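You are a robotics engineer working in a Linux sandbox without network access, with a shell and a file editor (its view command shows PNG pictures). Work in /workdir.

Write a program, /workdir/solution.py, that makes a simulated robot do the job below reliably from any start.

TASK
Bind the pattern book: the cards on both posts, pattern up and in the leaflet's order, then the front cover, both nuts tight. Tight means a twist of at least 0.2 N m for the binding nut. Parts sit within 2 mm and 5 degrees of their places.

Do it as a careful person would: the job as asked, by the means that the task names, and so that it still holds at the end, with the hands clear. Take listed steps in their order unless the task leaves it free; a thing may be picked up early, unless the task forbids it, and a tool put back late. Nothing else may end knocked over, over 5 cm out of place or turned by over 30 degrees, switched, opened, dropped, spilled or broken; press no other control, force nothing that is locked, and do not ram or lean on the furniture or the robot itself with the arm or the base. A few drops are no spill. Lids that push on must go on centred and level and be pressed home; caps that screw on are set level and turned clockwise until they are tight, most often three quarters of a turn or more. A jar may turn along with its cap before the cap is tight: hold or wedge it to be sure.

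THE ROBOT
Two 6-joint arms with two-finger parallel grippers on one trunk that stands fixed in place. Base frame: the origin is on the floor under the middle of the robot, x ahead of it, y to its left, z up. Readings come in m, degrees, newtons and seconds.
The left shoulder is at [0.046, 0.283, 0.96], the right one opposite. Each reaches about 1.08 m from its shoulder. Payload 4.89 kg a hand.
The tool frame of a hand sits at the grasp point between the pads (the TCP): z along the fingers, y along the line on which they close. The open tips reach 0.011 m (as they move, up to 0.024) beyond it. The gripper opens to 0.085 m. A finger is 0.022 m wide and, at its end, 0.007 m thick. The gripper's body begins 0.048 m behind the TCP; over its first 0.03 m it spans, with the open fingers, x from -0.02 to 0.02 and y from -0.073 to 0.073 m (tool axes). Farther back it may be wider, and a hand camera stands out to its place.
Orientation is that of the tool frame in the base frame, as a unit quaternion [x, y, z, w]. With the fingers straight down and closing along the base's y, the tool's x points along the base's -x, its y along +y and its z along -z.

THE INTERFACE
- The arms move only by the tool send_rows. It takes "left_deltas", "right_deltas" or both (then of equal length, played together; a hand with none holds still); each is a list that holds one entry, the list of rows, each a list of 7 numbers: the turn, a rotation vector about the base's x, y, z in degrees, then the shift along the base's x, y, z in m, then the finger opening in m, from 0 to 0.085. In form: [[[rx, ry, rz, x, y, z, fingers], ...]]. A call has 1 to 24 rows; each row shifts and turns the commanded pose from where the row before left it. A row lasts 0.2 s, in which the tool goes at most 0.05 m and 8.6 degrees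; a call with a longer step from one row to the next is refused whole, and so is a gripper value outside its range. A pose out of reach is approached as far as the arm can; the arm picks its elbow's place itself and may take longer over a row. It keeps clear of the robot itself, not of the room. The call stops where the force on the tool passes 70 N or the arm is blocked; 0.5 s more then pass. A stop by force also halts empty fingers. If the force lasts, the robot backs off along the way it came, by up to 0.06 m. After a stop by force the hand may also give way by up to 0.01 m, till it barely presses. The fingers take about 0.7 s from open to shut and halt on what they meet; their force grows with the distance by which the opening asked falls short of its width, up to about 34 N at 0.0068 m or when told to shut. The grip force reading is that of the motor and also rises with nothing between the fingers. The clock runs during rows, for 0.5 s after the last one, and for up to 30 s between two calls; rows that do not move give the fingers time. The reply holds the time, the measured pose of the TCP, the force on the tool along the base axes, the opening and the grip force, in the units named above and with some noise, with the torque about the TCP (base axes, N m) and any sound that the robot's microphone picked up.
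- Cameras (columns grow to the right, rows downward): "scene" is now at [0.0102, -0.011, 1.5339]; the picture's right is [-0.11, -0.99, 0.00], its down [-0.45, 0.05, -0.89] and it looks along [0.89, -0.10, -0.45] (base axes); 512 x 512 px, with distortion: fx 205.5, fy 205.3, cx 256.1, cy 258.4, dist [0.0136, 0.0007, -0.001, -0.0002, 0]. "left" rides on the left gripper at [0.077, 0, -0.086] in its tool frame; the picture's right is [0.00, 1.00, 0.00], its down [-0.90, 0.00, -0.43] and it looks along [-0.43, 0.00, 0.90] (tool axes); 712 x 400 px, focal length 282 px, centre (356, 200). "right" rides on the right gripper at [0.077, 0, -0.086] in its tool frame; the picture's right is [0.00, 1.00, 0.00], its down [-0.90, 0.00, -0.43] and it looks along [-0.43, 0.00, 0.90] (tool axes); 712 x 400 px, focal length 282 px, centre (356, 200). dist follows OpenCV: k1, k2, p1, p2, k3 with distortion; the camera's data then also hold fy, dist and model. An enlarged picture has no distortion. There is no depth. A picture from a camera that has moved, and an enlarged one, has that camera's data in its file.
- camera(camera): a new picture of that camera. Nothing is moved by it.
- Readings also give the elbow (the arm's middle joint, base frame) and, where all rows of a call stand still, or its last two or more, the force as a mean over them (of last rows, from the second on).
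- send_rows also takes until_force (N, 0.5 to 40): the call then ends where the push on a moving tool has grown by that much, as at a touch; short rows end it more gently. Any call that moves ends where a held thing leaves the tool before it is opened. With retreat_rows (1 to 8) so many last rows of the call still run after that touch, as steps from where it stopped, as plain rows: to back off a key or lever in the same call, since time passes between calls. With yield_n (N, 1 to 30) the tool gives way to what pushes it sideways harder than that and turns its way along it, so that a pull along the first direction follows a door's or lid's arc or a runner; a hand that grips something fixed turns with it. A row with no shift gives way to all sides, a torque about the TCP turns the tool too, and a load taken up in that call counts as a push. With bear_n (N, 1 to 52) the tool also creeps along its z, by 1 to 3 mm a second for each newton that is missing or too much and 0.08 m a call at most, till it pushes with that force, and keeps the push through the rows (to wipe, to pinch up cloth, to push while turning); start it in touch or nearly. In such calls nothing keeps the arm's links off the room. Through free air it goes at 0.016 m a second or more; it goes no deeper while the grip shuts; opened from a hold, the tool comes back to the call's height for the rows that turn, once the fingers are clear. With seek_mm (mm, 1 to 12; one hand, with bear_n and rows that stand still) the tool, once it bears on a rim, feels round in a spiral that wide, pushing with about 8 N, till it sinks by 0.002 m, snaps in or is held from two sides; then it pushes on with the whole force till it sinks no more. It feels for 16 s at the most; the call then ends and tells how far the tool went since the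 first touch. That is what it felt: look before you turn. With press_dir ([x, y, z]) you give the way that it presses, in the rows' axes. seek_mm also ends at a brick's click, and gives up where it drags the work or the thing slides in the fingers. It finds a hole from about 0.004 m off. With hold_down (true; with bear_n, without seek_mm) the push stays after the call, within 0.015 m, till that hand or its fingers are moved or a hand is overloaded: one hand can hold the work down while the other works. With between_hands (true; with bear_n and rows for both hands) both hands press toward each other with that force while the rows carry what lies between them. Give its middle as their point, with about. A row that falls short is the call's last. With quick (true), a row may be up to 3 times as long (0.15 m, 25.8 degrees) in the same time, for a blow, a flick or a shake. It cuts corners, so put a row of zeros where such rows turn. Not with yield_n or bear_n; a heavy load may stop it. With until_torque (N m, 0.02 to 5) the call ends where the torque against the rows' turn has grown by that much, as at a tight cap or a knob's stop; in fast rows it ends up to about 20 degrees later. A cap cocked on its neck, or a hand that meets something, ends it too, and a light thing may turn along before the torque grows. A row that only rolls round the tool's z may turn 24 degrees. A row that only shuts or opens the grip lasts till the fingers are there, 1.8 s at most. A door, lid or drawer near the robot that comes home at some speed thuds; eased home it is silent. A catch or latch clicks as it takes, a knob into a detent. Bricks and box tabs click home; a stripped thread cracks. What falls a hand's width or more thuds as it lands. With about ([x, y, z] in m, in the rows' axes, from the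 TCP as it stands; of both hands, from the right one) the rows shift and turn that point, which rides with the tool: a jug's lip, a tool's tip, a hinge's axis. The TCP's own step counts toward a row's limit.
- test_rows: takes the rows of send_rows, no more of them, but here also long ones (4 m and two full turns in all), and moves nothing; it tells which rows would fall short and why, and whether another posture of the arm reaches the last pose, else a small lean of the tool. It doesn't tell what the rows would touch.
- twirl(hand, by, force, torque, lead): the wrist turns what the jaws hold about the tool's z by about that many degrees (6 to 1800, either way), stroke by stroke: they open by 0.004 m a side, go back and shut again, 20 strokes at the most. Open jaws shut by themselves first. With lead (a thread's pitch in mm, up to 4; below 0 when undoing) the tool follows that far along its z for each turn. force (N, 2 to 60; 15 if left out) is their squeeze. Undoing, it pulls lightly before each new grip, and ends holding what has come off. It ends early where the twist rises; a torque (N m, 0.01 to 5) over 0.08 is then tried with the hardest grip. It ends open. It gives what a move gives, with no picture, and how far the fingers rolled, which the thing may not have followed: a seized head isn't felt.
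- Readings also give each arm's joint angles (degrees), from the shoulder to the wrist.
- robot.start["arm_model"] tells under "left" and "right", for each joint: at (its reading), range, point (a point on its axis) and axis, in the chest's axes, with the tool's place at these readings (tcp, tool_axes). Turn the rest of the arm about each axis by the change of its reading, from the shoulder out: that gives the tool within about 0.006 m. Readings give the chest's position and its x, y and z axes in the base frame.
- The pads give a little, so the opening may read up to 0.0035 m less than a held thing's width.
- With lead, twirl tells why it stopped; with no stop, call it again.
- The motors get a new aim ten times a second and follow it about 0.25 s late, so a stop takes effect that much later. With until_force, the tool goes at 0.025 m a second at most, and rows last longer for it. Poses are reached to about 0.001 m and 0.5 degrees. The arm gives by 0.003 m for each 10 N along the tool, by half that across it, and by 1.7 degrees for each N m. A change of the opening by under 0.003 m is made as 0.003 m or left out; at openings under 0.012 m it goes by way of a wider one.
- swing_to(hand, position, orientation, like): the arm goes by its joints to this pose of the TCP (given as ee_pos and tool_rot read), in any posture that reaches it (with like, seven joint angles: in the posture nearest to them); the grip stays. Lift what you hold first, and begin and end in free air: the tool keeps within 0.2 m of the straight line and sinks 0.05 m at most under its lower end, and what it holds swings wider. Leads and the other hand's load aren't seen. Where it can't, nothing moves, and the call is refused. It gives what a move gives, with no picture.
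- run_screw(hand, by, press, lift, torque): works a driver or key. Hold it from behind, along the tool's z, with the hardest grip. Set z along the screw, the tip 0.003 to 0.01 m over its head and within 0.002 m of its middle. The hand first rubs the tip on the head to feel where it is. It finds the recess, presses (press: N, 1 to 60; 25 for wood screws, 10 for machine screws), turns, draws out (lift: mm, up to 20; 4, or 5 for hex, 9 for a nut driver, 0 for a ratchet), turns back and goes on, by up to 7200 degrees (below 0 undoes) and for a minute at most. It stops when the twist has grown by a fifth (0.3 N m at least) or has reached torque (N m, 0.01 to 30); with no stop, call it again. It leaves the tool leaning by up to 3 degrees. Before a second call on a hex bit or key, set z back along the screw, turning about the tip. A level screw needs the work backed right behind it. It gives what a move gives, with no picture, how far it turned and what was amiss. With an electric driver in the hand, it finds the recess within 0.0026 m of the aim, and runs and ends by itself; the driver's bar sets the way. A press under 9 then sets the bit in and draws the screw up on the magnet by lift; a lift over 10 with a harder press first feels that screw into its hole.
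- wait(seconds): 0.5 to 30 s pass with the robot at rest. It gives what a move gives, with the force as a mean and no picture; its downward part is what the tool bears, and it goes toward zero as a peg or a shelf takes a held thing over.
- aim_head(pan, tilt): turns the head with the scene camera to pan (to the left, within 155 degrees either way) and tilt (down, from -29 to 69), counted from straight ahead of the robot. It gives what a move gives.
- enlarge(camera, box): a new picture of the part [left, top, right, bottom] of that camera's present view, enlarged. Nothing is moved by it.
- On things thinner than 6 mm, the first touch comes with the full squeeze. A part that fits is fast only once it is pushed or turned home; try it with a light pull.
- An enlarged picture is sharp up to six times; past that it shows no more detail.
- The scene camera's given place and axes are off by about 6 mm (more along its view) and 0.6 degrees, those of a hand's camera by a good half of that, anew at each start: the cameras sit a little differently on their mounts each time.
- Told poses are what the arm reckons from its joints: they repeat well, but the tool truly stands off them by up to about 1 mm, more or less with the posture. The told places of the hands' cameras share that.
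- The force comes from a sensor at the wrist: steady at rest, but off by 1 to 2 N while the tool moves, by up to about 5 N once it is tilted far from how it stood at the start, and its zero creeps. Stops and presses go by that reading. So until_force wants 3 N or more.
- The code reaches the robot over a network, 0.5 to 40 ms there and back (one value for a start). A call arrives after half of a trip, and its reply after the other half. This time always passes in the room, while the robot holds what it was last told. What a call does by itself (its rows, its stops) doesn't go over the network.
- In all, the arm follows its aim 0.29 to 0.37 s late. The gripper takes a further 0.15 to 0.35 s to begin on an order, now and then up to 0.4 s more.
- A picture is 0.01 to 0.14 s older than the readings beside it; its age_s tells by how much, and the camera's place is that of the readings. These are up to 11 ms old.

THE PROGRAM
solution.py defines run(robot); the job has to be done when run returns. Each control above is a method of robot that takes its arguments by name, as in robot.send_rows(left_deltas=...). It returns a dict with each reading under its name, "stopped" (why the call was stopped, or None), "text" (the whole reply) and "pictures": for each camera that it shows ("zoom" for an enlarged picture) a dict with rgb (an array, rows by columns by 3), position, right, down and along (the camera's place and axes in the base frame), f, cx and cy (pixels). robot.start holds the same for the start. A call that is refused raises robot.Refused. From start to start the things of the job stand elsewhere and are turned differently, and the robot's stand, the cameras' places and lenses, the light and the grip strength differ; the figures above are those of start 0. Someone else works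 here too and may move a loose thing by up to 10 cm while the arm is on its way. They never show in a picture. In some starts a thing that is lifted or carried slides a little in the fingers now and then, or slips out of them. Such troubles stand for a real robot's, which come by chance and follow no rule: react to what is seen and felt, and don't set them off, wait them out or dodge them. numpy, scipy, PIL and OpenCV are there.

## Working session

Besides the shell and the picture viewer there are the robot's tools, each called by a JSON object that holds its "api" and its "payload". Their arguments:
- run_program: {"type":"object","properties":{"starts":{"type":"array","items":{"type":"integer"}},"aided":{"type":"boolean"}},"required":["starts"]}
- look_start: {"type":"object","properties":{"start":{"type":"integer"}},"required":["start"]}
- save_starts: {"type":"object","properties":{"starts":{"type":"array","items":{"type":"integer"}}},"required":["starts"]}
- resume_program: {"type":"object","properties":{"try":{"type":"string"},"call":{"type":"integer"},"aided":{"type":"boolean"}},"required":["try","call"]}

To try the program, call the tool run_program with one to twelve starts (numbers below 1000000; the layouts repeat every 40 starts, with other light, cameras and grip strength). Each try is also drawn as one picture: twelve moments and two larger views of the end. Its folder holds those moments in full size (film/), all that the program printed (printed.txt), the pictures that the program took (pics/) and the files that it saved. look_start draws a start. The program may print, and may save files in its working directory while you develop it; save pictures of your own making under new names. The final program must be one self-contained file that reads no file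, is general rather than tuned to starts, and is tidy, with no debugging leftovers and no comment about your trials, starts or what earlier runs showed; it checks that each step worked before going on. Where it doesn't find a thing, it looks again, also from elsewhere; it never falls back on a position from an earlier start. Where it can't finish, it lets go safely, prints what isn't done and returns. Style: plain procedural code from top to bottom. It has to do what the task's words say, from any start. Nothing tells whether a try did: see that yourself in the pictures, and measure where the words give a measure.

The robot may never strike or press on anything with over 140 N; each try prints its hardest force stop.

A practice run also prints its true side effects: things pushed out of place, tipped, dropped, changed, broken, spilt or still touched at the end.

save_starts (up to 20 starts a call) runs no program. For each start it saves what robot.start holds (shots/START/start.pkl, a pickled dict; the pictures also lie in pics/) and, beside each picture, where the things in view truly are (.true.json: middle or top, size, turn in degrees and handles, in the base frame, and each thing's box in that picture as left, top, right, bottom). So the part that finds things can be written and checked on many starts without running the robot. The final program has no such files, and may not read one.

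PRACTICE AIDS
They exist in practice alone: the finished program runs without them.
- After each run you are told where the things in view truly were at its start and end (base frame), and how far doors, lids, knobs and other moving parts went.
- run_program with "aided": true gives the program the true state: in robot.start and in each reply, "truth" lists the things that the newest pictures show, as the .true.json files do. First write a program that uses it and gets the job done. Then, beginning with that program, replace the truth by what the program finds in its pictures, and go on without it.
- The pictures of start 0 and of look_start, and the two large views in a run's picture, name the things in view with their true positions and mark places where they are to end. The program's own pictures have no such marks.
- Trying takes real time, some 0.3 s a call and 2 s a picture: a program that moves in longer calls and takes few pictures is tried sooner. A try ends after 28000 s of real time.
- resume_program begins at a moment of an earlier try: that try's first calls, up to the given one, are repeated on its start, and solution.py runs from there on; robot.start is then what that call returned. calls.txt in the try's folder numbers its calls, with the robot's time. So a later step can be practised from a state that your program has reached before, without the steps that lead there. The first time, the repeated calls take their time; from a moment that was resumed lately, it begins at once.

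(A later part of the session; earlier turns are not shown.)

```bash
cd /workdir && cat src/g_job.py
```

```text
# ---------------------------------------------------------------- the cards

def grip_site(card, along, share):
    """The frame in which a card is gripped: so far along it, with a share of its tilt, and as
    low as its lower edge. Also tells how steeply the card lies across that frame."""
    point = card @ make_pose((along, 0, 0))
    level = level_pose(0, yaw_of(card))
    site = make_pose(point[:3, 3], share * turn_between(level, card)) @ level
    slope = abs(site[:3, 2] @ card[:3, 1])
    return site @ make_pose((0, 0, share * CARD_DEPTH / 3 - slope * CARD_WIDTH / 2)), slope


def room_beside_jig(rig, points):
    local = np.abs(carried(np.linalg.inv(rig["book"]), points))[..., :2]
    return (local - [JIG_LENGTH / 2, JIG_WIDTH / 2]).max(axis=-1).min()


def clear_of_posts(rig, tool):
    """Whether the opened fingers, at a pose, stay off the posts."""
    tips = carried(np.linalg.inv(tool) @ rig["book"], HOLES + POST_HEIGHT * UP)
    along, across, _ = np.abs(tips).T
    return not any((along < 0.025) & (across > CARD_WIDTH / 2 - 0.004) & (across < 0.075))


def plan_carry(rig, start, goal):
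    """The hand and the grip, as upright as can be, that take a card to a goal, or None."""
    plans = []
    for hand, heading, lean, along in itertools.product(
            SIDE, (0, 180), range(-10, 26, 5), (0, -0.01, 0.01, -0.02, 0.02)):
        grip = grip_pose(CARD_WIDTH, CARD_DEPTH, heading, lean, along)
        tools = [start @ grip, goal @ grip]
        tools += [raised(tool, clear_height(rig) - lowest_tip(tool, CARD_WIDTH)) for tool in tools]
        margin = min(reach_margin(hand, tool) for tool in tools)
        inward = SIDE[hand] * heading_of(tools[1]) > 0
        if margin > 0.006 and clear_of_posts(rig, tools[0]):
            cost = abs(lean) + 400 * abs(along) + 40 * inward + 20 * (lean < 0) - margin
            plans.append((cost, hand, grip))
    return min(plans, key=lambda plan: plan[0])[1:] if plans else None


def lies_plainly(rig, card):
    """Whether a card lies level and beside the book, not on it."""
    return tilt_of(card) < 6 and room_beside_jig(rig, card[:3, 3]) > 0.03


def plan_route(rig, card, seat, misses):
    """Hand, grip, grip site and goal of a card's next move.

    The goal is its seat, or free rails if it has to change hands or lies awkwardly; after
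    each miss such a card is gripped in another way, first at the end away from the book."""
    plain = lies_plainly(rig, card) and misses < 2
    along, share = (0, 0) if plain else OTHER_GRIPS[max(0, misses - 1) % len(OTHER_GRIPS)]
    along *= 1 if (card - seat)[:3, 3] @ card[:3, 0] > 0 else -1
    for goal in ([seat] if plain else []) + rig["free rails"]:
        plan = plan_carry(rig, grip_site(card, along, share)[0], grip_site(goal, along, 0)[0])
        if plan and (goal is seat or not plain or plan_carry(rig, goal, seat)):
            return *plan, (along, share), goal
    raise Unfinished("the card lies out of reach")


def take_card(rig, name, grip, way):
    """Looks at a card from close by and picks it up; tells whether the plan still suited it."""
    expected, face = rig["cards"][name], rig["faces"][name]
    aim_at(rig, expected[:3, 3], levelled(expected) @ grip, 0.18)
    view = look(rig)
    card = fit_known_card(view, face, expected, (0.002, 0.002, 0.0015), (2, 2, 1))
    if card is None:
        card = find_known_card(view, face, np.array([*expected[:2, 3], rig["height"]]))
    if card is None:
        search_card(rig, name, expected[:3, 3])
        return False
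    note("TRUE", name, card, "height", round(rig["height"], 4))
    remember_cards(rig, view, {name: card})
    if abs(card[2, 3] - rig["height"]) < 0.003 and tilt_of(card) < 4:
        card = level_pose([*card[:2, 3], rig["height"]], yaw_of(card))
    site, slope = grip_site(card, *way)
    if (lies_plainly(rig, card) != lies_plainly(rig, expected)
            or not clear_of_posts(rig, site @ grip)
            or reach_margin(rig["hand"], raised(site @ grip, 0.04)) < 0.002):
        return False
    width = CARD_WIDTH * np.sqrt(1 - slope ** 2) + CARD_THICKNESS * slope
    pick_up(rig, site @ grip, CARD_OPENING, width, CARD_DEPTH + slope * CARD_WIDTH)
    return True


def upright_over(rig, place, held, planned):
    """The tool's pose that brings a held thing to a place, as level as the reach allows."""
    slip = turn_between(held, planned) * [1, 1, 0]
    for share in np.linspace(0, 1, 5):
        tool = place @ make_pose(0, share * slip) @ held
        if reach_margin(rig["hand"], tool) > 0.003:
            break
    return tool


def thread_card(rig, seat, thickness, grip):
    """Brings the held card over the posts, lines its holes up with them and lowers it."""
    tips = rig["book"][2, 3] + POST_HEIGHT
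    tool = seat @ grip
    move(rig, raised(tool, clear_height(rig) - lowest_tip(tool, CARD_WIDTH)))
    for nudge in NUDGES:
        check_hold(rig)
        guess = tool_of(rig) @ np.linalg.inv(grip)
        view = look(rig, space_round(guess, 0.075, 0.035))
        card = fit_card(view, guess, (0.002, 0.0007, 0.003), (2, 3, 1))
        if card is None:
            card = fit_card(view, guess, (0.006, 0.001, 0.006), (5, 8, 2))
        if card is None:
            raise Unfinished("the card doesn't show in the fingers")
        held = np.linalg.inv(card) @ tool_of(rig)
        note("TRUE held", card, "slid", ((held - grip)[:3, 3] * 1000).round(1), turn_between(held, grip).round(1))
        over = raised(seat @ make_pose(nudge), tips + thickness + 0.004 - seat[2, 3])
        tool = upright_over(rig, over, held, grip)
        card = tool @ np.linalg.inv(held)
        tool = raised(tool, card[2, 3] - carried(card, HOLES)[:, 2].min())
        move(rig, raised(tool, max(0, (tool_of(rig) - tool)[2, 3])))
        move(rig, tool, pace=0.01)
        settle(rig, tool)
        check_hold(rig)
        note("TRUE aligned", seat)
        lowest = min(lowest_tip(tool_of(rig), CARD_WIDTH),
                     carried(tool_of(rig) @ np.linalg.inv(held), HOLES)[:, 2].min() - thickness)
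        start = tool_of(rig)
        touched = lower(rig, lowest - (seat[2, 3] - thickness + 0.002), 6)
        note("lowered", touched, round((start - tool_of(rig))[2, 3], 4), sensed(rig, "wrist_force"))
        if not touched or (start - tool_of(rig))[2, 3] > 0.009:
            release(rig)
            return
        rise(rig, clear_height(rig))
    raise Unfinished("the card doesn't go onto the posts")


def card_on_posts(rig, view, name, seat):
    """The card's pose if it lies on the stack or hangs above it on the posts, or None."""
    hinge = make_pose(HOLES.mean(axis=0))
    for lift in np.arange(0, rig["book"][2, 3] + POST_HEIGHT - seat[2, 3], 0.006):
        sag = min(18, np.degrees(lift / (HOLES[0, 1] + CARD_WIDTH / 2)))
        guess = seat @ hinge @ make_pose(lift * UP, (sag, 0, 0)) @ np.linalg.inv(hinge)
        card = fit_known_card(view, rig["faces"][name], guess, (0.001, 0.001, 0.003),
                              (2 + sag / 4, 2, 1))
        if card is not None and np.linalg.norm(carried(np.linalg.inv(seat) @ card, HOLES)[:, :2]
                                               - HOLES[:, :2], axis=1).max() < 0.005:
            return card
    return None


def press_home(rig, seat, grip):
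    """Pushes a card that hangs on the posts down, with shut fingers between its holes."""
    tool = seat @ grip
    tool = shifted(tool, carried(seat, HOLES.mean(axis=0)) - carried(tool, (0, 0, tip_reach(0))))
    move(rig, raised(tool, clear_height(rig) - lowest_tip(tool, 0)), 0)
    lower(rig, clear_height(rig) - seat[2, 3] + 0.001, 5)
    rise(rig, clear_height(rig))


def bind_card(rig, name, stack):
    """Puts a card on the stack, named from the back cover up, and sees that it lies on it."""
    thickness, level = thickness_of(name), (len(stack) - 1) * CARD_THICKNESS
    if name not in rig["cards"]:
        search_card(rig, name, rig["book"][:3, 3])
    rig["free rails"].insert(0, levelled(rig["cards"][name]))
    brought, searched, misses = False, False, 0
    for _ in range(24):
        try:
            seat = raised(rig["book"], level + thickness)
            hand, grip, way, goal = plan_route(rig, rig["cards"][name], seat, misses)
            note("plan", name, hand, "seat" if goal is seat else "rails", way, grip[:3, 3].round(3), round(180 - tilt_of(grip)))
            use_hand(rig, hand)
            if goal is not seat:
                if take_card(rig, name, grip, way):
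                    lay_down(rig, grip_site(goal, way[0], 0)[0] @ grip)
                    rig["cards"][name], misses = goal, 0
                continue
            view = look_at_book(rig, seat @ grip)
            card = card_on_posts(rig, view, name, seat) if brought else None
            if card is not None:
                note("TRUE", name, card, "seated", ((card - seat)[:3, 3] * 1000).round(1))
                if distance(card, seat) < 0.004 and tilt_of(card) < 4:
                    del rig["cards"][name]
                    return
                press_home(rig, seat, grip)
            elif not (locate_book(rig, view, level) or searched):
                search_card(rig, name, seat[:3, 3])
                if lies_plainly(rig, rig["cards"][name]):
                    search_book(rig, stack[-1], level)
                    searched = True
            elif take_card(rig, name, grip, way):
                brought, searched, misses = True, False, 0
                thread_card(rig, raised(rig["book"], level + thickness), thickness, grip)
        except Unfinished as mishap:
            print(f"{name}: {mishap}")
            misses += 1
            let_go(rig)
    raise Unfinished(f"the {name} doesn't get onto the posts")


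# ---------------------------------------------------------------- the nuts

def nut_grip(heading, lean):
    return grip_pose(NUT_WIDTH, NUT_DEPTH, heading, lean)


def loose_nut_height(rig):
    return rig["height"] - CARD_THICKNESS - RAIL_HEIGHT + NUT_HEIGHT


def plan_strokes(seat):
    """Hand, lean, middle heading and half stroke that turn a nut in the fewest strokes."""
    plans = []
    for hand, lean, half in itertools.product(SIDE, range(0, 26, 5), range(40, 97, 8)):
        outward = seat[:3, 3] - shoulder_of(hand)
        heading = np.degrees(np.arctan2(outward[1], outward[0]))
        tools = [raised(seat, 0.006) @ nut_grip(heading + turn, lean) for turn in (-half, 0, half)]
        tools.append(raised(seat, 0.025) @ nut_grip(heading, lean))
        margin = min(reach_margin(hand, tool) for tool in tools)
        if margin > 0.005:
            plans.append((4 * lean - half - margin, hand, lean, heading, half))
    if not plans:
        raise Unfinished("a post is out of reach")
    return min(plans)[1:]


def search_nuts(rig, near):
    """The loose nuts in the first picture that shows any, on the board or on the book."""
    book = rig["book"]
    for view, spot in views_around(rig, near):
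        for foot in rig["bound posts"]:
            hide_box(view, book @ make_pose(foot), (-0.014, 0.014), (-0.014, 0.014),
                     (STACK_HEIGHT, POST_HEIGHT))
        on_book = find_nuts(view, book[:3, 3] + (STACK_HEIGHT + NUT_HEIGHT) * UP, 0.09)
        nuts = [nut for nut in on_book if room_beside_jig(rig, nut[:3, 3]) < -0.01]
        hide_box(view, book, (-JIG_LENGTH / 2, JIG_LENGTH / 2), (-JIG_WIDTH / 2, JIG_WIDTH / 2),
                 (-0.01, STACK_HEIGHT))
        nuts = find_nuts(view, np.array([*spot[:2], loose_nut_height(rig)]), 0.2) or nuts
        if nuts:
            return sorted(nuts, key=lambda nut: np.linalg.norm(nut[:3, 3] - near))
    raise Unfinished("no loose nut is found")


def room_for_fingers(rig, tool, others):
    """How far the opened fingers stay from the jig and from other nuts."""
    corners = space_round(tool, 0.013, NUT_OPENING / 2 + 0.01)
    apart = [np.linalg.norm((corners - other[:3, 3])[:, :2], axis=1).min() for other in others]
    return min(room_beside_jig(rig, corners), min(apart, default=1) - 0.018)


def take_nut(rig, near, heading, lean):
    """Picks up a loose nut, with the fingers turned to where there is room for them."""
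    hand = rig["hand"]
    nut, *others = search_nuts(rig, near)
    use_hand(rig, hand)
    grips = [nut_grip(heading + turn, lean) for turn in sorted(range(-90, 91, 15), key=abs)]
    grips = [grip for grip in grips if reach_margin(hand, raised(nut @ grip, 0.06)) > 0.004]
    if not grips:
        raise Unfinished("the nut lies out of reach")
    grip = max(grips, key=lambda grip: min(0.005, room_for_fingers(rig, nut @ grip, others)))
    aim_at(rig, nut[:3, 3], nut @ grip, 0.15)
    nut = fit_nut(look(rig, space_round(nut, 0.025, 0.025)), nut, (0.002, 0.002, 0.003))
    if nut is None:
        raise Unfinished("the nut isn't where it was seen")
    note("TRUE", "binding", nut)
    if abs(nut[2, 3] - loose_nut_height(rig)) < 0.003:
        nut[2, 3] = loose_nut_height(rig)
    pick_up(rig, nut @ grip, NUT_OPENING, NUT_WIDTH, NUT_DEPTH)


def start_nut(rig, seat, heading, lean, half):
    """Sets the held nut on its post and gives it its first turn."""
    grip = nut_grip(heading, lean)
    tips = rig["book"][2, 3] + POST_HEIGHT
    over = raised(seat, tips + NUT_HEIGHT + 0.003 - seat[2, 3])
    move(rig, raised(over @ grip, 0.007))
    for nudge in NUDGES:
        check_hold(rig)
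        guess = tool_of(rig) @ np.linalg.inv(grip)
        view = look(rig, space_round(guess, 0.02, 0.02, -NUT_HEIGHT))
        askew = level_pose(0, heading)
        nut = fit_nut(view, guess @ askew, (0.0015, 0.0005, 0.002), (0.5, 3, 0))
        if nut is None:
            raise Unfinished("the nut doesn't show in the fingers")
        held = askew @ np.linalg.inv(nut) @ tool_of(rig)
        note("TRUE held", nut, "slid", ((held - grip)[:3, 3] * 1000).round(1), turn_between(held, grip).round(1))
        tool = upright_over(rig, shifted(over, rig["book"][:3, :3] @ nudge), held, grip)
        move(rig, tool, pace=0.005)
        settle(rig, tool)
        note("TRUE aligned", seat)
        if not lower(rig, 0.017, 3, pace=0.001):
            raise Unfinished("the post isn't felt under the nut")
        nut = tool_of(rig) @ np.linalg.inv(held)
        note("lowered", round(over[2, 3] - nut[2, 3], 4), sensed(rig, "wrist_force"))
        if over[2, 3] - nut[2, 3] > 0.008:
            turns = [nut @ level_pose(0, -turn) @ held for turn in np.arange(0, half + 1, 8)]
            send(rig, rows_along(turns, rig["gap"]), until_torque=0.15)
            release(rig)
            return
        rise(rig, clear_height(rig))
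    raise Unfinished("the nut doesn't go onto its post")


def turning_rows(nut, heading, lean, by, step, gap):
    """Rows that turn a gripped nut clockwise, bearing on it and following its thread."""
    path = [raised(nut, -PITCH * turn / 360 - AIM_DOWN * (turn > 0))
            @ nut_grip(heading - turn, lean) for turn in np.arange(0, by + 1, step)]
    return rows_along(path, gap)


def round_nut(rig, nut, heading, lean):
    """Opens, and takes the fingers round the nut to a heading."""
    set_gap(rig, NUT_OPENING)
    start = heading_of(tool_of(rig))
    turns = np.linspace(start, heading, 2 + int(abs(heading - start) / 20))
    path = [tool_of(rig)] + [nut @ nut_grip(turn, lean) for turn in turns[1:]]
    if send(rig, rows_along(path, NUT_OPENING) + [still_row(NUT_OPENING)], quick=True):
        raise Unfinished("the fingers were stopped on their way round the nut")
    settle(rig, path[-1])


def centre_on_nut(rig, nut, heading, lean, half):
    """Brings the open fingers round a nut on its post, and returns its exact pose.

    It is seen from both ends of a stroke: the camera's own error turns along, and drops out."""
    tool = raised(nut @ nut_grip(heading, lean), 0.02)
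    move(rig, tool, NUT_OPENING)
    settle(rig, tool, 0.0008)
    if lower(rig, 0.02, 4):
        raise Unfinished("the fingers don't get round the nut")
    sightings = []
    for turn in (-half, half):
        round_nut(rig, nut, heading + turn, lean)
        seen = fit_nut(look(rig, space_round(nut, 0.02, 0.02)), nut, (0.002, 0.002, 0))
        if seen is None:
            raise Unfinished("the nut doesn't show between the fingers")
        sightings.append(complex(*seen[:2, 3]))
    axis, error = np.linalg.solve(np.c_[[1, 1], np.exp(1j * np.radians([-half, half]))], sightings)
    note("centred", np.round(np.array([axis - complex(*nut[:2, 3]), error]) * 1000, 1))
    return make_pose((axis.real, axis.imag, nut[2, 3]))


def run_down(rig, nut, seat, heading, lean, half):
    """Turns a nut stroke by stroke till it meets the cover, and returns its pose there."""
    for _ in range(int(10 * 360 / (2 * half))):
        round_nut(rig, nut, heading + half, lean)
        set_gap(rig, NUT_WIDTH - SQUEEZE)
        check_hold(rig)
        stopped = send(rig, turning_rows(nut, heading + half, lean, 2 * half, 8, rig["gap"]),
                       until_torque=0.12)
        turned = heading + half - heading_of(tool_of(rig))
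        nut = raised(nut, max(-PITCH * turned / 360, (seat - nut)[2, 3]))
        note("stroke", stopped, round(turned), round(nut[2, 3], 4), sensed(rig, "finger_gap"), sensed(rig, "wrist_force"), sensed(rig, "moment"))
        if stopped and (nut - seat)[2, 3] < 0.0025:
            return nut
    raise Unfinished("the nut doesn't come down on the cover")


def tighten(rig, nut, heading, lean):
    """Twists a seated nut on in small steps with the hardest grip, reading the twist at rest.

    A weak grip gets its greatest twist only where the pads lie flat on the knurl."""
    twists = [0, 0]
    for _ in range(3):
        round_nut(rig, nut, heading + 36, lean)
        zero = sensed(rig, "moment")[2]
        send(rig, [still_row(0)] * 3)
        check_hold(rig)
        for row in turning_rows(nut, heading + 36, lean, 72, 2.5, 0):
            send(rig, [row])
            twists = sorted(twists + [sensed(rig, "moment")[2] - zero])
            note("   tw", round(sensed(rig, "moment")[2] - zero, 2), sensed(rig, "wrist_force"), round(lowest_tip(tool_of(rig), sensed(rig, "finger_gap")), 4))
            if twists[-2] > FULL_TWIST or twists[-1] > 1.5 * FULL_TWIST:
                break
        note("tight", np.round(twists[-4:], 2), len(twists) - 2, sensed(rig, "grip_force"), sensed(rig, "wrist_force"))
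        if twists[-2] > LEAST_TWIST or twists[-1] > FULL_TWIST:
            set_gap(rig, NUT_OPENING)
            rise(rig, clear_height(rig))
            return
    raise Unfinished("the nut doesn't get tight")


def bind_nut(rig, foot):
    """Screws a nut onto the post with this foot, and sees that it sits on the cover."""
    tight = False
    for _ in range(9):
        try:
            seat = make_pose(carried(rig["book"], foot) + (STACK_HEIGHT + NUT_HEIGHT) * UP)
            hand, lean, heading, half = plan_strokes(seat)
            note("plan nut", hand, lean, round(heading), half)
            use_hand(rig, hand)
            view = look_at_book(rig, seat @ nut_grip(heading, lean))
            close = look(rig, space_round(seat, 0.022, 0.022, 0.008))
            nut = fit_nut(close, raised(seat, 0.003), (0.0012, 0.0012, 0.003))
            if nut is None:
                locate_book(rig, view, STACK_HEIGHT)
                seat = make_pose(carried(rig["book"], foot) + (STACK_HEIGHT + NUT_HEIGHT) * UP)
                take_nut(rig, seat[:3, 3] - [0.1, 0, 0], heading, lean)
                start_nut(rig, seat, heading, lean, half)
                continue
            note("TRUE", "binding", nut, "over seat", ((nut - seat)[:3, 3] * 1000).round(1))
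            if tight and (nut - seat)[2, 3] < 0.0025:
                rig["bound posts"].append(foot)
                return
            nut = centre_on_nut(rig, nut, heading, lean, half)
            nut = shifted(nut, rig["book"][:3, :3] @ -np.sign(foot) * AIM_INWARD)
            nut = run_down(rig, nut, seat, heading, lean, half)
            tighten(rig, nut, heading, lean)
            tight = True
        except Unfinished as mishap:
            print(f"nut: {mishap}")
            let_go(rig)
    raise Unfinished("a nut doesn't get tight on its post")


# ---------------------------------------------------------------- the job

def run(robot):
    rig = {"robot": robot, "reading": robot.start, "hand": "left", "gap": WIDE_OPEN, "taken": None,
           "height": 0, "mounts": {}, "cards": {}, "faces": {}, "free rails": [],
           "bound posts": []}
    to_do = [*CARDS, COVER, "first nut", "second nut"]
    try:
        use_hand(rig, "right")
        park(rig)
        order = look_at_bench(rig)
        for hand in SIDE:
            use_hand(rig, hand)
            survey(rig)
        search_book(rig, BACK, 0)
        for name in 2 * (order + [COVER]):
            if name not in rig["cards"]:
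                search_card(rig, name, rig["book"][:3, 3])
        for count, name in enumerate(order + [COVER]):
            bind_card(rig, name, [BACK] + order[:count])
            to_do.remove(name)
        for foot in HOLES:
            bind_nut(rig, foot)
            to_do.pop(0)
    except (Unfinished, robot.Refused) as mishap:
        print(f"Giving up: {mishap}. Not done: {', '.join(to_do)}.")
        let_go(rig)
    try:
        park(rig)
    except Unfinished as mishap:
        print(mishap)
    if not to_do:
        print("The book is bound: " + ", ".join(order) + ", front cover, both nuts tight.")
```

```bash
cd /workdir && cat src/a_head.py src/e_move.py src/f_look.py
```

```text
"""Binds the pattern book: the cards in the leaflet's order, the front cover, two tight nuts.

Lengths are in m and angles in degrees. A pose is a 4 x 4 matrix in the base frame.
A card's frame lies in the middle of its top face, x along it and y toward its holes.
A nut's frame lies in the middle of its top face.
"""
import itertools

import cv2
import numpy as np
from scipy.optimize import least_squares, linear_sum_assignment
from scipy.spatial.transform import Rotation

# The parts of the kit.
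CARD_LENGTH, CARD_WIDTH = 0.130, 0.056
CARD_THICKNESS, COVER_THICKNESS = 0.003, 0.004
HOLES = np.array([[-0.042, 0.016, 0.0], [0.042, 0.016, 0.0]])
HOLE_RADIUS = 0.0035
POST_HEIGHT, POST_RADIUS = 0.040, 0.00275
POST_TIP_HEIGHT, POST_TIP_RADIUS = 0.003, 0.00125
BOARD_LENGTH, BOARD_WIDTH, RAIL_HEIGHT = 0.82, 0.30, 0.008
NUT_WIDTH, NUT_HEIGHT, KNURL_HEIGHT = 0.0255, 0.015, 0.010
NUT_FACE_RADIUS, BORE_RADIUS, PITCH = 0.012, 0.0033, 0.001
JIG_LENGTH, JIG_WIDTH = 0.155, 0.080
CARDS = ["black", "red", "orange", "yellow", "green", "blue", "purple"]
COVER, BACK = "front cover", "back cover"

# Hue, saturation and value of each thing in a light that gives the board its plain colour.
BOARD_RGB = np.array([0.8, 0.65, 0.48])
COLOURS = {"black": (0, 0.03, 0.3), "red": (0, 0.68, 0.85), "orange": (25, 0.76, 1.0),
           "yellow": (50, 0.7, 1.0), "green": (117, 0.45, 0.6), "blue": (220, 0.62, 0.72),
           "purple": (275, 0.58, 0.69), COVER: (12, 0.37, 0.45), "board": (32, 0.4, 0.8)}
STACK_HEIGHT = len(CARDS) * CARD_THICKNESS + COVER_THICKNESS

# The robot and its grips. A held thing is squeezed by asking for less than its width.
WIDE_OPEN, CARD_OPENING, NUT_OPENING = 0.085, 0.066, 0.038
SQUEEZE, FINGER_WIDTH, CARD_DEPTH, NUT_DEPTH = 0.004, 0.022, 0.009, 0.011
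FULL_TWIST, LEAST_TWIST = 0.30, 0.23
# A nut is turned with the hand aimed a little below it and toward the book's middle:
# pushed the other way, the light book would tip out of its jig.
AIM_DOWN, AIM_INWARD = 0.002, 0.0011
OTHER_GRIPS = [(along, share) for share in (1, 0, 0.5) for along in (0.035, 0, -0.035)]
NUDGES = np.array([[0, 0, 0], [0, 1, 0], [0, -1, 0], [1, 0, 0], [-1, 0, 0]]) * 0.0018
SIDE = {"left": 1, "right": -1}
UP = np.array([0.0, 0.0, 1.0])


class Unfinished(Exception):
    """A step of the job can't be done."""


# ---------------------------------------------------------------- poses

def make_pose(position=(0, 0, 0), turn=(0, 0, 0)):
    pose = np.eye(4)
    pose[:3, :3] = Rotation.from_rotvec(turn, degrees=True).as_matrix()
    pose[:3, 3] = position
    return pose


def level_pose(position, yaw):
    return make_pose(position, (0, 0, yaw))


def shifted(pose, shift):
    return make_pose(shift) @ pose


def raised(pose, height):
    return shifted(pose, height * UP)


def levelled(pose):
    return level_pose(pose[:3, 3], yaw_of(pose))


def carried(pose, points):
    return np.asarray(points) @ pose[:3, :3].T + pose[:3, 3]


def yaw_of(pose):
    return np.degrees(np.arctan2(pose[1, 0], pose[0, 0]))


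def tilt_of(pose):
    return np.degrees(np.arccos(np.clip(pose[2, 2], -1, 1)))


def turn_between(start, end):
    return Rotation.from_matrix(end[:3, :3] @ start[:3, :3].T).as_rotvec(degrees=True)


def distance(a, b):
    return np.linalg.norm(a[:3, 3] - b[:3, 3])


def thickness_of(name):
    return COVER_THICKNESS if name == COVER else CARD_THICKNESS


def tip_reach(gap):
    """How far the finger tips stand out beyond the TCP; they swing on an arc."""
    return np.sqrt(0.0572 ** 2 - (gap / 2 - 0.006) ** 2) - 0.0329




# ---------------------------------------------------------------- moving the arms
# The rig is a dict of all that is known: the robot, its last reading, the things' poses.

def tool_pose(position, heading, lean=0, roll=0):
    """Fingers down; at heading 0 the camera faces ahead. A lean brings the wrist its way."""
    return level_pose(position, heading) @ np.diag([-1, 1, -1, 1]) @ make_pose(0, (roll, -lean, 0))


def heading_of(tool):
    return np.degrees(np.arctan2(-tool[0, 1], tool[1, 1]))


def grip_pose(gap, depth, heading, lean, along=0):
    """The tool in a thing's frame, when the finger tips' lowest corner is so deep in it."""
    tips = (along, 0, FINGER_WIDTH / 2 * np.sin(np.radians(abs(lean))) - depth)
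    return tool_pose(tips, heading, lean) @ make_pose((0, 0, -tip_reach(gap)))


def lowest_tip(tool, gap):
    corners = itertools.product((-FINGER_WIDTH / 2, FINGER_WIDTH / 2), (-gap / 2, gap / 2),
                                [tip_reach(gap)])
    return carried(tool, list(corners))[:, 2].min()


def shoulder_of(hand):
    return np.array([0.06, 0.42 * SIDE[hand], 0.96])


def reach_margin(hand, tool):
    """How much farther the arm could stretch at a pose; below 0 it doesn't get there."""
    wrist = tool[:3, 3] - 0.242 * tool[:3, 2] - shoulder_of(hand)
    swing = np.arctan2(wrist[1], wrist[0]) + SIDE[hand] * np.arcsin(0.134 / np.hypot(*wrist[:2]))
    if not abs(heading_of(tool) - np.degrees(swing)) < 165:
        return -1
    ahead = np.array([np.cos(swing), np.sin(swing), 0])
    link = np.cross(tool[:3, 2], np.cross(UP, ahead))
    joint = wrist - 0.1 * link * np.sign(link @ ahead) / np.linalg.norm(link)
    return 0.817 - np.hypot(joint @ ahead, joint[2])


def tool_of(rig):
    hand, reading = rig["hand"], rig["reading"]
    turn = Rotation.from_quat(reading[hand + "_tool_rot"]).as_rotvec(degrees=True)
    return make_pose(reading[hand + "_ee_pos"], turn)


def sensed(rig, what):
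    return rig["reading"][f"{rig['hand']}_{what}"]


def rows_along(poses, gap):
    return [[*turn_between(a, b), *(b - a)[:3, 3], gap] for a, b in zip(poses, poses[1:])]


def still_row(gap):
    return [0, 0, 0, 0, 0, 0, gap]


def send(rig, rows, **options):
    """Plays rows on the working hand; tells whether they were stopped."""
    for first in range(0, len(rows), 24):
        part = np.array(rows[first:first + 24], float).tolist()
        rig["gap"] = part[-1][6]
        try:
            rig["reading"] = rig["robot"].send_rows(**{rig["hand"] + "_deltas": [part]}, **options)
        except rig["robot"].Refused as refusal:
            raise Unfinished(f"a move was refused: {refusal}") from refusal
        if rig["reading"]["stopped"]:
            return True
    return False


def path_between(start, end, pace):
    """Poses along a straight line; the heading never goes round behind, where the wrist ends."""
    headings = heading_of(start), heading_of(end)
    leans = [level_pose(0, -heading) @ pose for heading, pose in zip(headings, (start, end))]
    lean = turn_between(*leans)
    turn = abs(headings[1] - headings[0]) + np.linalg.norm(lean)
    path = []
    for share in np.linspace(0, 1, 2 + int(max(distance(start, end) / pace, turn / 8))):
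        pose = level_pose(0, np.interp(share, (0, 1), headings)) @ make_pose(0, share * lean)
        pose = pose @ leans[0]
        pose[:3, 3] = (1 - share) * start[:3, 3] + share * end[:3, 3]
        path.append(pose)
    return path


def move(rig, goal, gap=None, pace=0.045):
    gap = rig["gap"] if gap is None else gap
    rows = rows_along(path_between(tool_of(rig), goal, pace), gap)
    if send(rig, rows + [still_row(gap)]):
        raise Unfinished(f"the {rig['hand']} arm was stopped: {rig['reading']['stopped']}")


def settle(rig, goal, within=0.0005):
    """Takes out what is left of the way to a pose."""
    for _ in range(4):
        miss = (goal - tool_of(rig))[:3, 3]
        if np.abs(miss * [1, 1, 0.5]).max() < within:
            return
        move(rig, shifted(tool_of(rig), 0.6 * miss))
    if distance(goal, tool_of(rig)) > 0.002:
        raise Unfinished(f"the {rig['hand']} arm doesn't get to its place")


def lower(rig, depth, force, pace=0.003):
    """Goes straight down; tells whether a touch ended it."""
    count = 1 + int(abs(depth) / pace)
    return send(rig, [[0, 0, 0, 0, 0, -depth / count, rig["gap"]]] * count, until_force=force)


def rise(rig, height):
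    """Goes straight up till the finger tips are at a height."""
    way = height - lowest_tip(tool_of(rig), sensed(rig, "finger_gap"))
    if way > 0.001:
        move(rig, raised(tool_of(rig), way), pace=0.02)


def set_gap(rig, gap):
    send(rig, [still_row(gap)])


def park(rig):
    move(rig, tool_pose((0.5, 0.45 * SIDE[rig["hand"]], 1.0), 0), WIDE_OPEN)


def use_hand(rig, hand):
    if hand != rig["hand"]:
        park(rig)
        rig["hand"], rig["gap"] = hand, WIDE_OPEN


def clear_height(rig):
    """Above the posts, with room for a thing that hangs low in the fingers."""
    return rig["height"] + POST_HEIGHT + 0.012


def holds(rig):
    return sensed(rig, "finger_gap") > rig["gap"] + 0.0015


def pick_up(rig, tool, opening, width, height):
    """Takes a thing so wide and high above the finger tips, and lifts it clear of the posts."""
    above = raised(tool, height + 0.011)
    move(rig, raised(above, max(0, clear_height(rig) - lowest_tip(above, opening))), opening)
    move(rig, above, pace=0.02)
    settle(rig, above, 0.0008)
    if lower(rig, (tool_of(rig) - tool)[2, 3], 4):
        tool = raised(tool_of(rig), tip_reach(width) - tip_reach(opening) + 0.0005)
        move(rig, tool)
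        settle(rig, tool)
    set_gap(rig, width - SQUEEZE)
    rig["taken"] = tool_of(rig)
    note("gripped", sensed(rig, "finger_gap"), sensed(rig, "grip_force"), sensed(rig, "wrist_force"))
    if not -0.002 < sensed(rig, "finger_gap") - width < 0.002 + height / 10:
        rig["taken"] = None
        raise Unfinished("the fingers didn't close on the thing")
    rise(rig, clear_height(rig))


def check_hold(rig):
    if not holds(rig):
        raise Unfinished("the thing slipped out of the fingers")


def release(rig):
    """Opens no wider than the fingers came down, and rises."""
    rig["taken"] = None
    set_gap(rig, min(gap for gap in (NUT_OPENING, CARD_OPENING, WIDE_OPEN) if gap >= rig["gap"]))
    rise(rig, clear_height(rig))


def lay_down(rig, tool):
    """Puts the held thing down where the tool has about this pose, feeling for the support."""
    rise(rig, clear_height(rig))
    move(rig, raised(tool, clear_height(rig) - lowest_tip(tool, rig["gap"])))
    move(rig, raised(tool, 0.025), pace=0.02)
    lower(rig, 0.028, 3, pace=0.002)
    release(rig)


def let_go(rig):
    """After a mishap: lays back what is held, and takes the hand clear."""
    for _ in range(3):
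        try:
            if rig["taken"] is not None and holds(rig):
                tool, rig["taken"] = rig["taken"], None
                lay_down(rig, tool)
            else:
                release(rig)
            return
        except Unfinished as mishap:
            print(mishap)


# ---------------------------------------------------------------- looking

def camera_on_tool(rig):
    """The working hand's camera as the robot tells it: its view, and its pose on the tool."""
    view = make_view(rig["robot"].start["pictures"][rig["hand"]])
    return view, np.linalg.inv(tool_of({**rig, "reading": rig["robot"].start})) @ view["told"]


def look(rig, points=None):
    """A picture by the working hand's camera, enlarged round some points if they are given."""
    hand, tool, mount = rig["hand"], tool_of(rig), rig["mounts"].get(rig["hand"])
    if points is None:
        view = make_view(rig["robot"].camera(camera=hand)["pictures"][hand])
    else:
        whole, camera = camera_on_tool(rig)
        pixels = project({**whole, "pose": tool @ camera @ mount}, points)
        size = np.array(whole["rgb"].shape[1::-1])
        half = size / 2 * np.clip((np.ptp(pixels, axis=0) / size).max(), 0.25, 1)
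        middle = np.clip((pixels.min(axis=0) + pixels.max(axis=0)) / 2, half, size - half)
        box = np.round(np.r_[middle - half, middle + half]).astype(int).tolist()
        view = make_view(rig["robot"].enlarge(camera=hand, box=box)["pictures"]["zoom"])
    if mount is not None:
        view["pose"] = view["told"] @ mount
    hide_gripper(view, tool, sensed(rig, "finger_gap"), 0.005 if mount is None else 0.001)
    return view


def space_round(pose, half_x, half_y, height=0):
    return carried(pose, list(itertools.product((-half_x, half_x), (-half_y, half_y), (0, height))))


def aim_at(rig, spot, tool, span):
    """Brings the camera within a span of a spot, with the tool turned as given."""
    camera = camera_on_tool(rig)[1][:3, 3]
    tool = shifted(tool, spot - carried(tool, camera + span * np.array([-0.26, 0, 0.966])))
    tool = raised(tool, max(0, clear_height(rig) + 0.01 - lowest_tip(tool, WIDE_OPEN)))
    for _ in range(60):
        if reach_margin(rig["hand"], tool) < 0.008:
            tool = shifted(tool, 0.006 * (shoulder_of(rig["hand"]) - tool[:3, 3]) * [1, 1, 0])
    move(rig, tool, WIDE_OPEN)


def views_around(rig, near):
    """Pictures from above, each with its spot: first near a place, then of the whole bench."""
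    places = list(itertools.product((0, -0.27, 0.27), (-0.04, 0.08, -0.16, -0.28), [0]))
    spots = sorted(carried(rig["board"], places), key=lambda spot: np.linalg.norm(spot - near))
    for spot, turn in [(near, 0), (near, 90)] + [(spot, t) for t in (0, 90) for spot in spots]:
        spot = np.array([*spot[:2], rig["height"]])
        if SIDE[rig["hand"]] * spot[1] < -0.1:
            use_hand(rig, "left" if spot[1] > 0 else "right")
        aim_at(rig, spot, tool_pose(0, -SIDE[rig["hand"]] * turn), 0.27)
        yield look(rig), spot


def look_at_bench(rig):
    """Finds the kit's board with the head's camera, and reads the leaflet."""
    robot, board, order = rig["robot"], None, None
    lens = robot.start["pictures"]["scene"]
    for pan, width in ((0, 0.85), (0, 0.6), (15, 0.7), (-15, 0.7), (35, 0.85), (-35, 0.85)):
        robot.aim_head(pan=pan, tilt=40)
        half = width * lens["f"]
        box = [lens["cx"] - half, lens["cy"] - half, lens["cx"] + half, lens["cy"] + half]
        view = make_view(robot.enlarge(camera="scene", box=box)["pictures"]["zoom"])
        board = find_board(view) if board is None else board
        order = order or read_leaflet(view)
        if order and board is not None:
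            rig["board"], rig["height"] = board, board[2, 3] + RAIL_HEIGHT + CARD_THICKNESS
            return order
    raise Unfinished("the leaflet can't be read" if order is None else "the kit isn't found")


def remember_cards(rig, view, cards):
    """Keeps poses, and the faces of level cards; another card at the same place is forgotten."""
    for name, card in cards.items():
        rig["cards"] = {other: pose for other, pose in rig["cards"].items()
                        if distance(pose, card) > 0.01}
        rig["cards"][name] = card
        if name not in rig["faces"] or tilt_of(card) < 3:
            rig["faces"][name] = face_of(view, card)


def survey(rig):
    """Looks at the working hand's half of the kit from five sides: for its camera's true
    seat, the height of the cards and their places."""
    side = SIDE[rig["hand"]]
    sights = [(0.22, 90, 25, 0, 0.24), (0.20, 0, 15, 0, 0.20), (0.12, 0, 0, 25, 0.22),
              (0.27, 0, 0, 0, 0.28), (0.17, -90, 0, 0, 0.17)]
    views = []
    for farther in (0.01, 0.04, -0.01):
        for out, turn, lean, roll, span in sights:
            spot = carried(rig["board"], (-side * out, 0, 0))
            spot[2] = rig["height"]
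            aim_at(rig, spot, tool_pose(0, -side * turn, lean, side * roll), span + farther)
            views.append(look(rig))
        spot = np.array([*carried(rig["board"], (-side * 0.2, 0, 0))[:2], rig["height"]])
        fit = fit_camera_mount(views, spot)
        if fit is not None:
            rig["mounts"][rig["hand"]], rig["height"] = fit
            note("height", round(fit[1], 4))
            views[-2]["pose"], spot[2] = views[-2]["told"] @ fit[0], fit[1]
            remember_cards(rig, views[-2], find_cards(views[-2], spot, 0.3, CARDS + [COVER]))
            return
    raise Unfinished(f"the {rig['hand']} camera's pictures don't fit together")


def search_card(rig, name, near):
    for view, spot in views_around(rig, near):
        card = find_known_card(view, rig["faces"][name], spot) if name in rig["cards"] else None
        cards = find_cards(view, spot, 0.25, [name]) if card is None else {name: card}
        if cards:
            remember_cards(rig, view, cards)
            note("TRUE found", cards[name])
            return
    raise Unfinished(f"the {name} isn't found")


def search_book(rig, top, level):
    """Finds the book by its top card, at a level over the back cover, and then by its posts."""
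    for view, spot in views_around(rig, rig["board"][:3, 3]):
        for card in find_cards(view, spot + level * UP, 0.15, [top]).values():
            rig["book"] = levelled(card)
            rig["book"][2, 3] = rig["height"] + COVER_THICKNESS - CARD_THICKNESS
            view = look_at_book(rig, tool_pose(0, -SIDE[rig["hand"]] * 90))
            if locate_book(rig, view, level):
                rig["board"][:2, 3] = rig["book"][:2, 3]
                return
    raise Unfinished("the posts aren't found")


def look_at_book(rig, tool):
    aim_at(rig, rig["book"][:3, 3] + 0.02 * UP, tool, 0.17)
    return look(rig, space_round(rig["book"], 0.085, 0.048, POST_HEIGHT))


def locate_book(rig, view, level):
    """Brings the book's pose up to date; tells whether the posts show where they were."""
    book = fit_book(view, rig["book"], level, HOLES[len(rig["bound posts"]):])
    if book is not None:
        rig["book"] = book
    return book is not None
```

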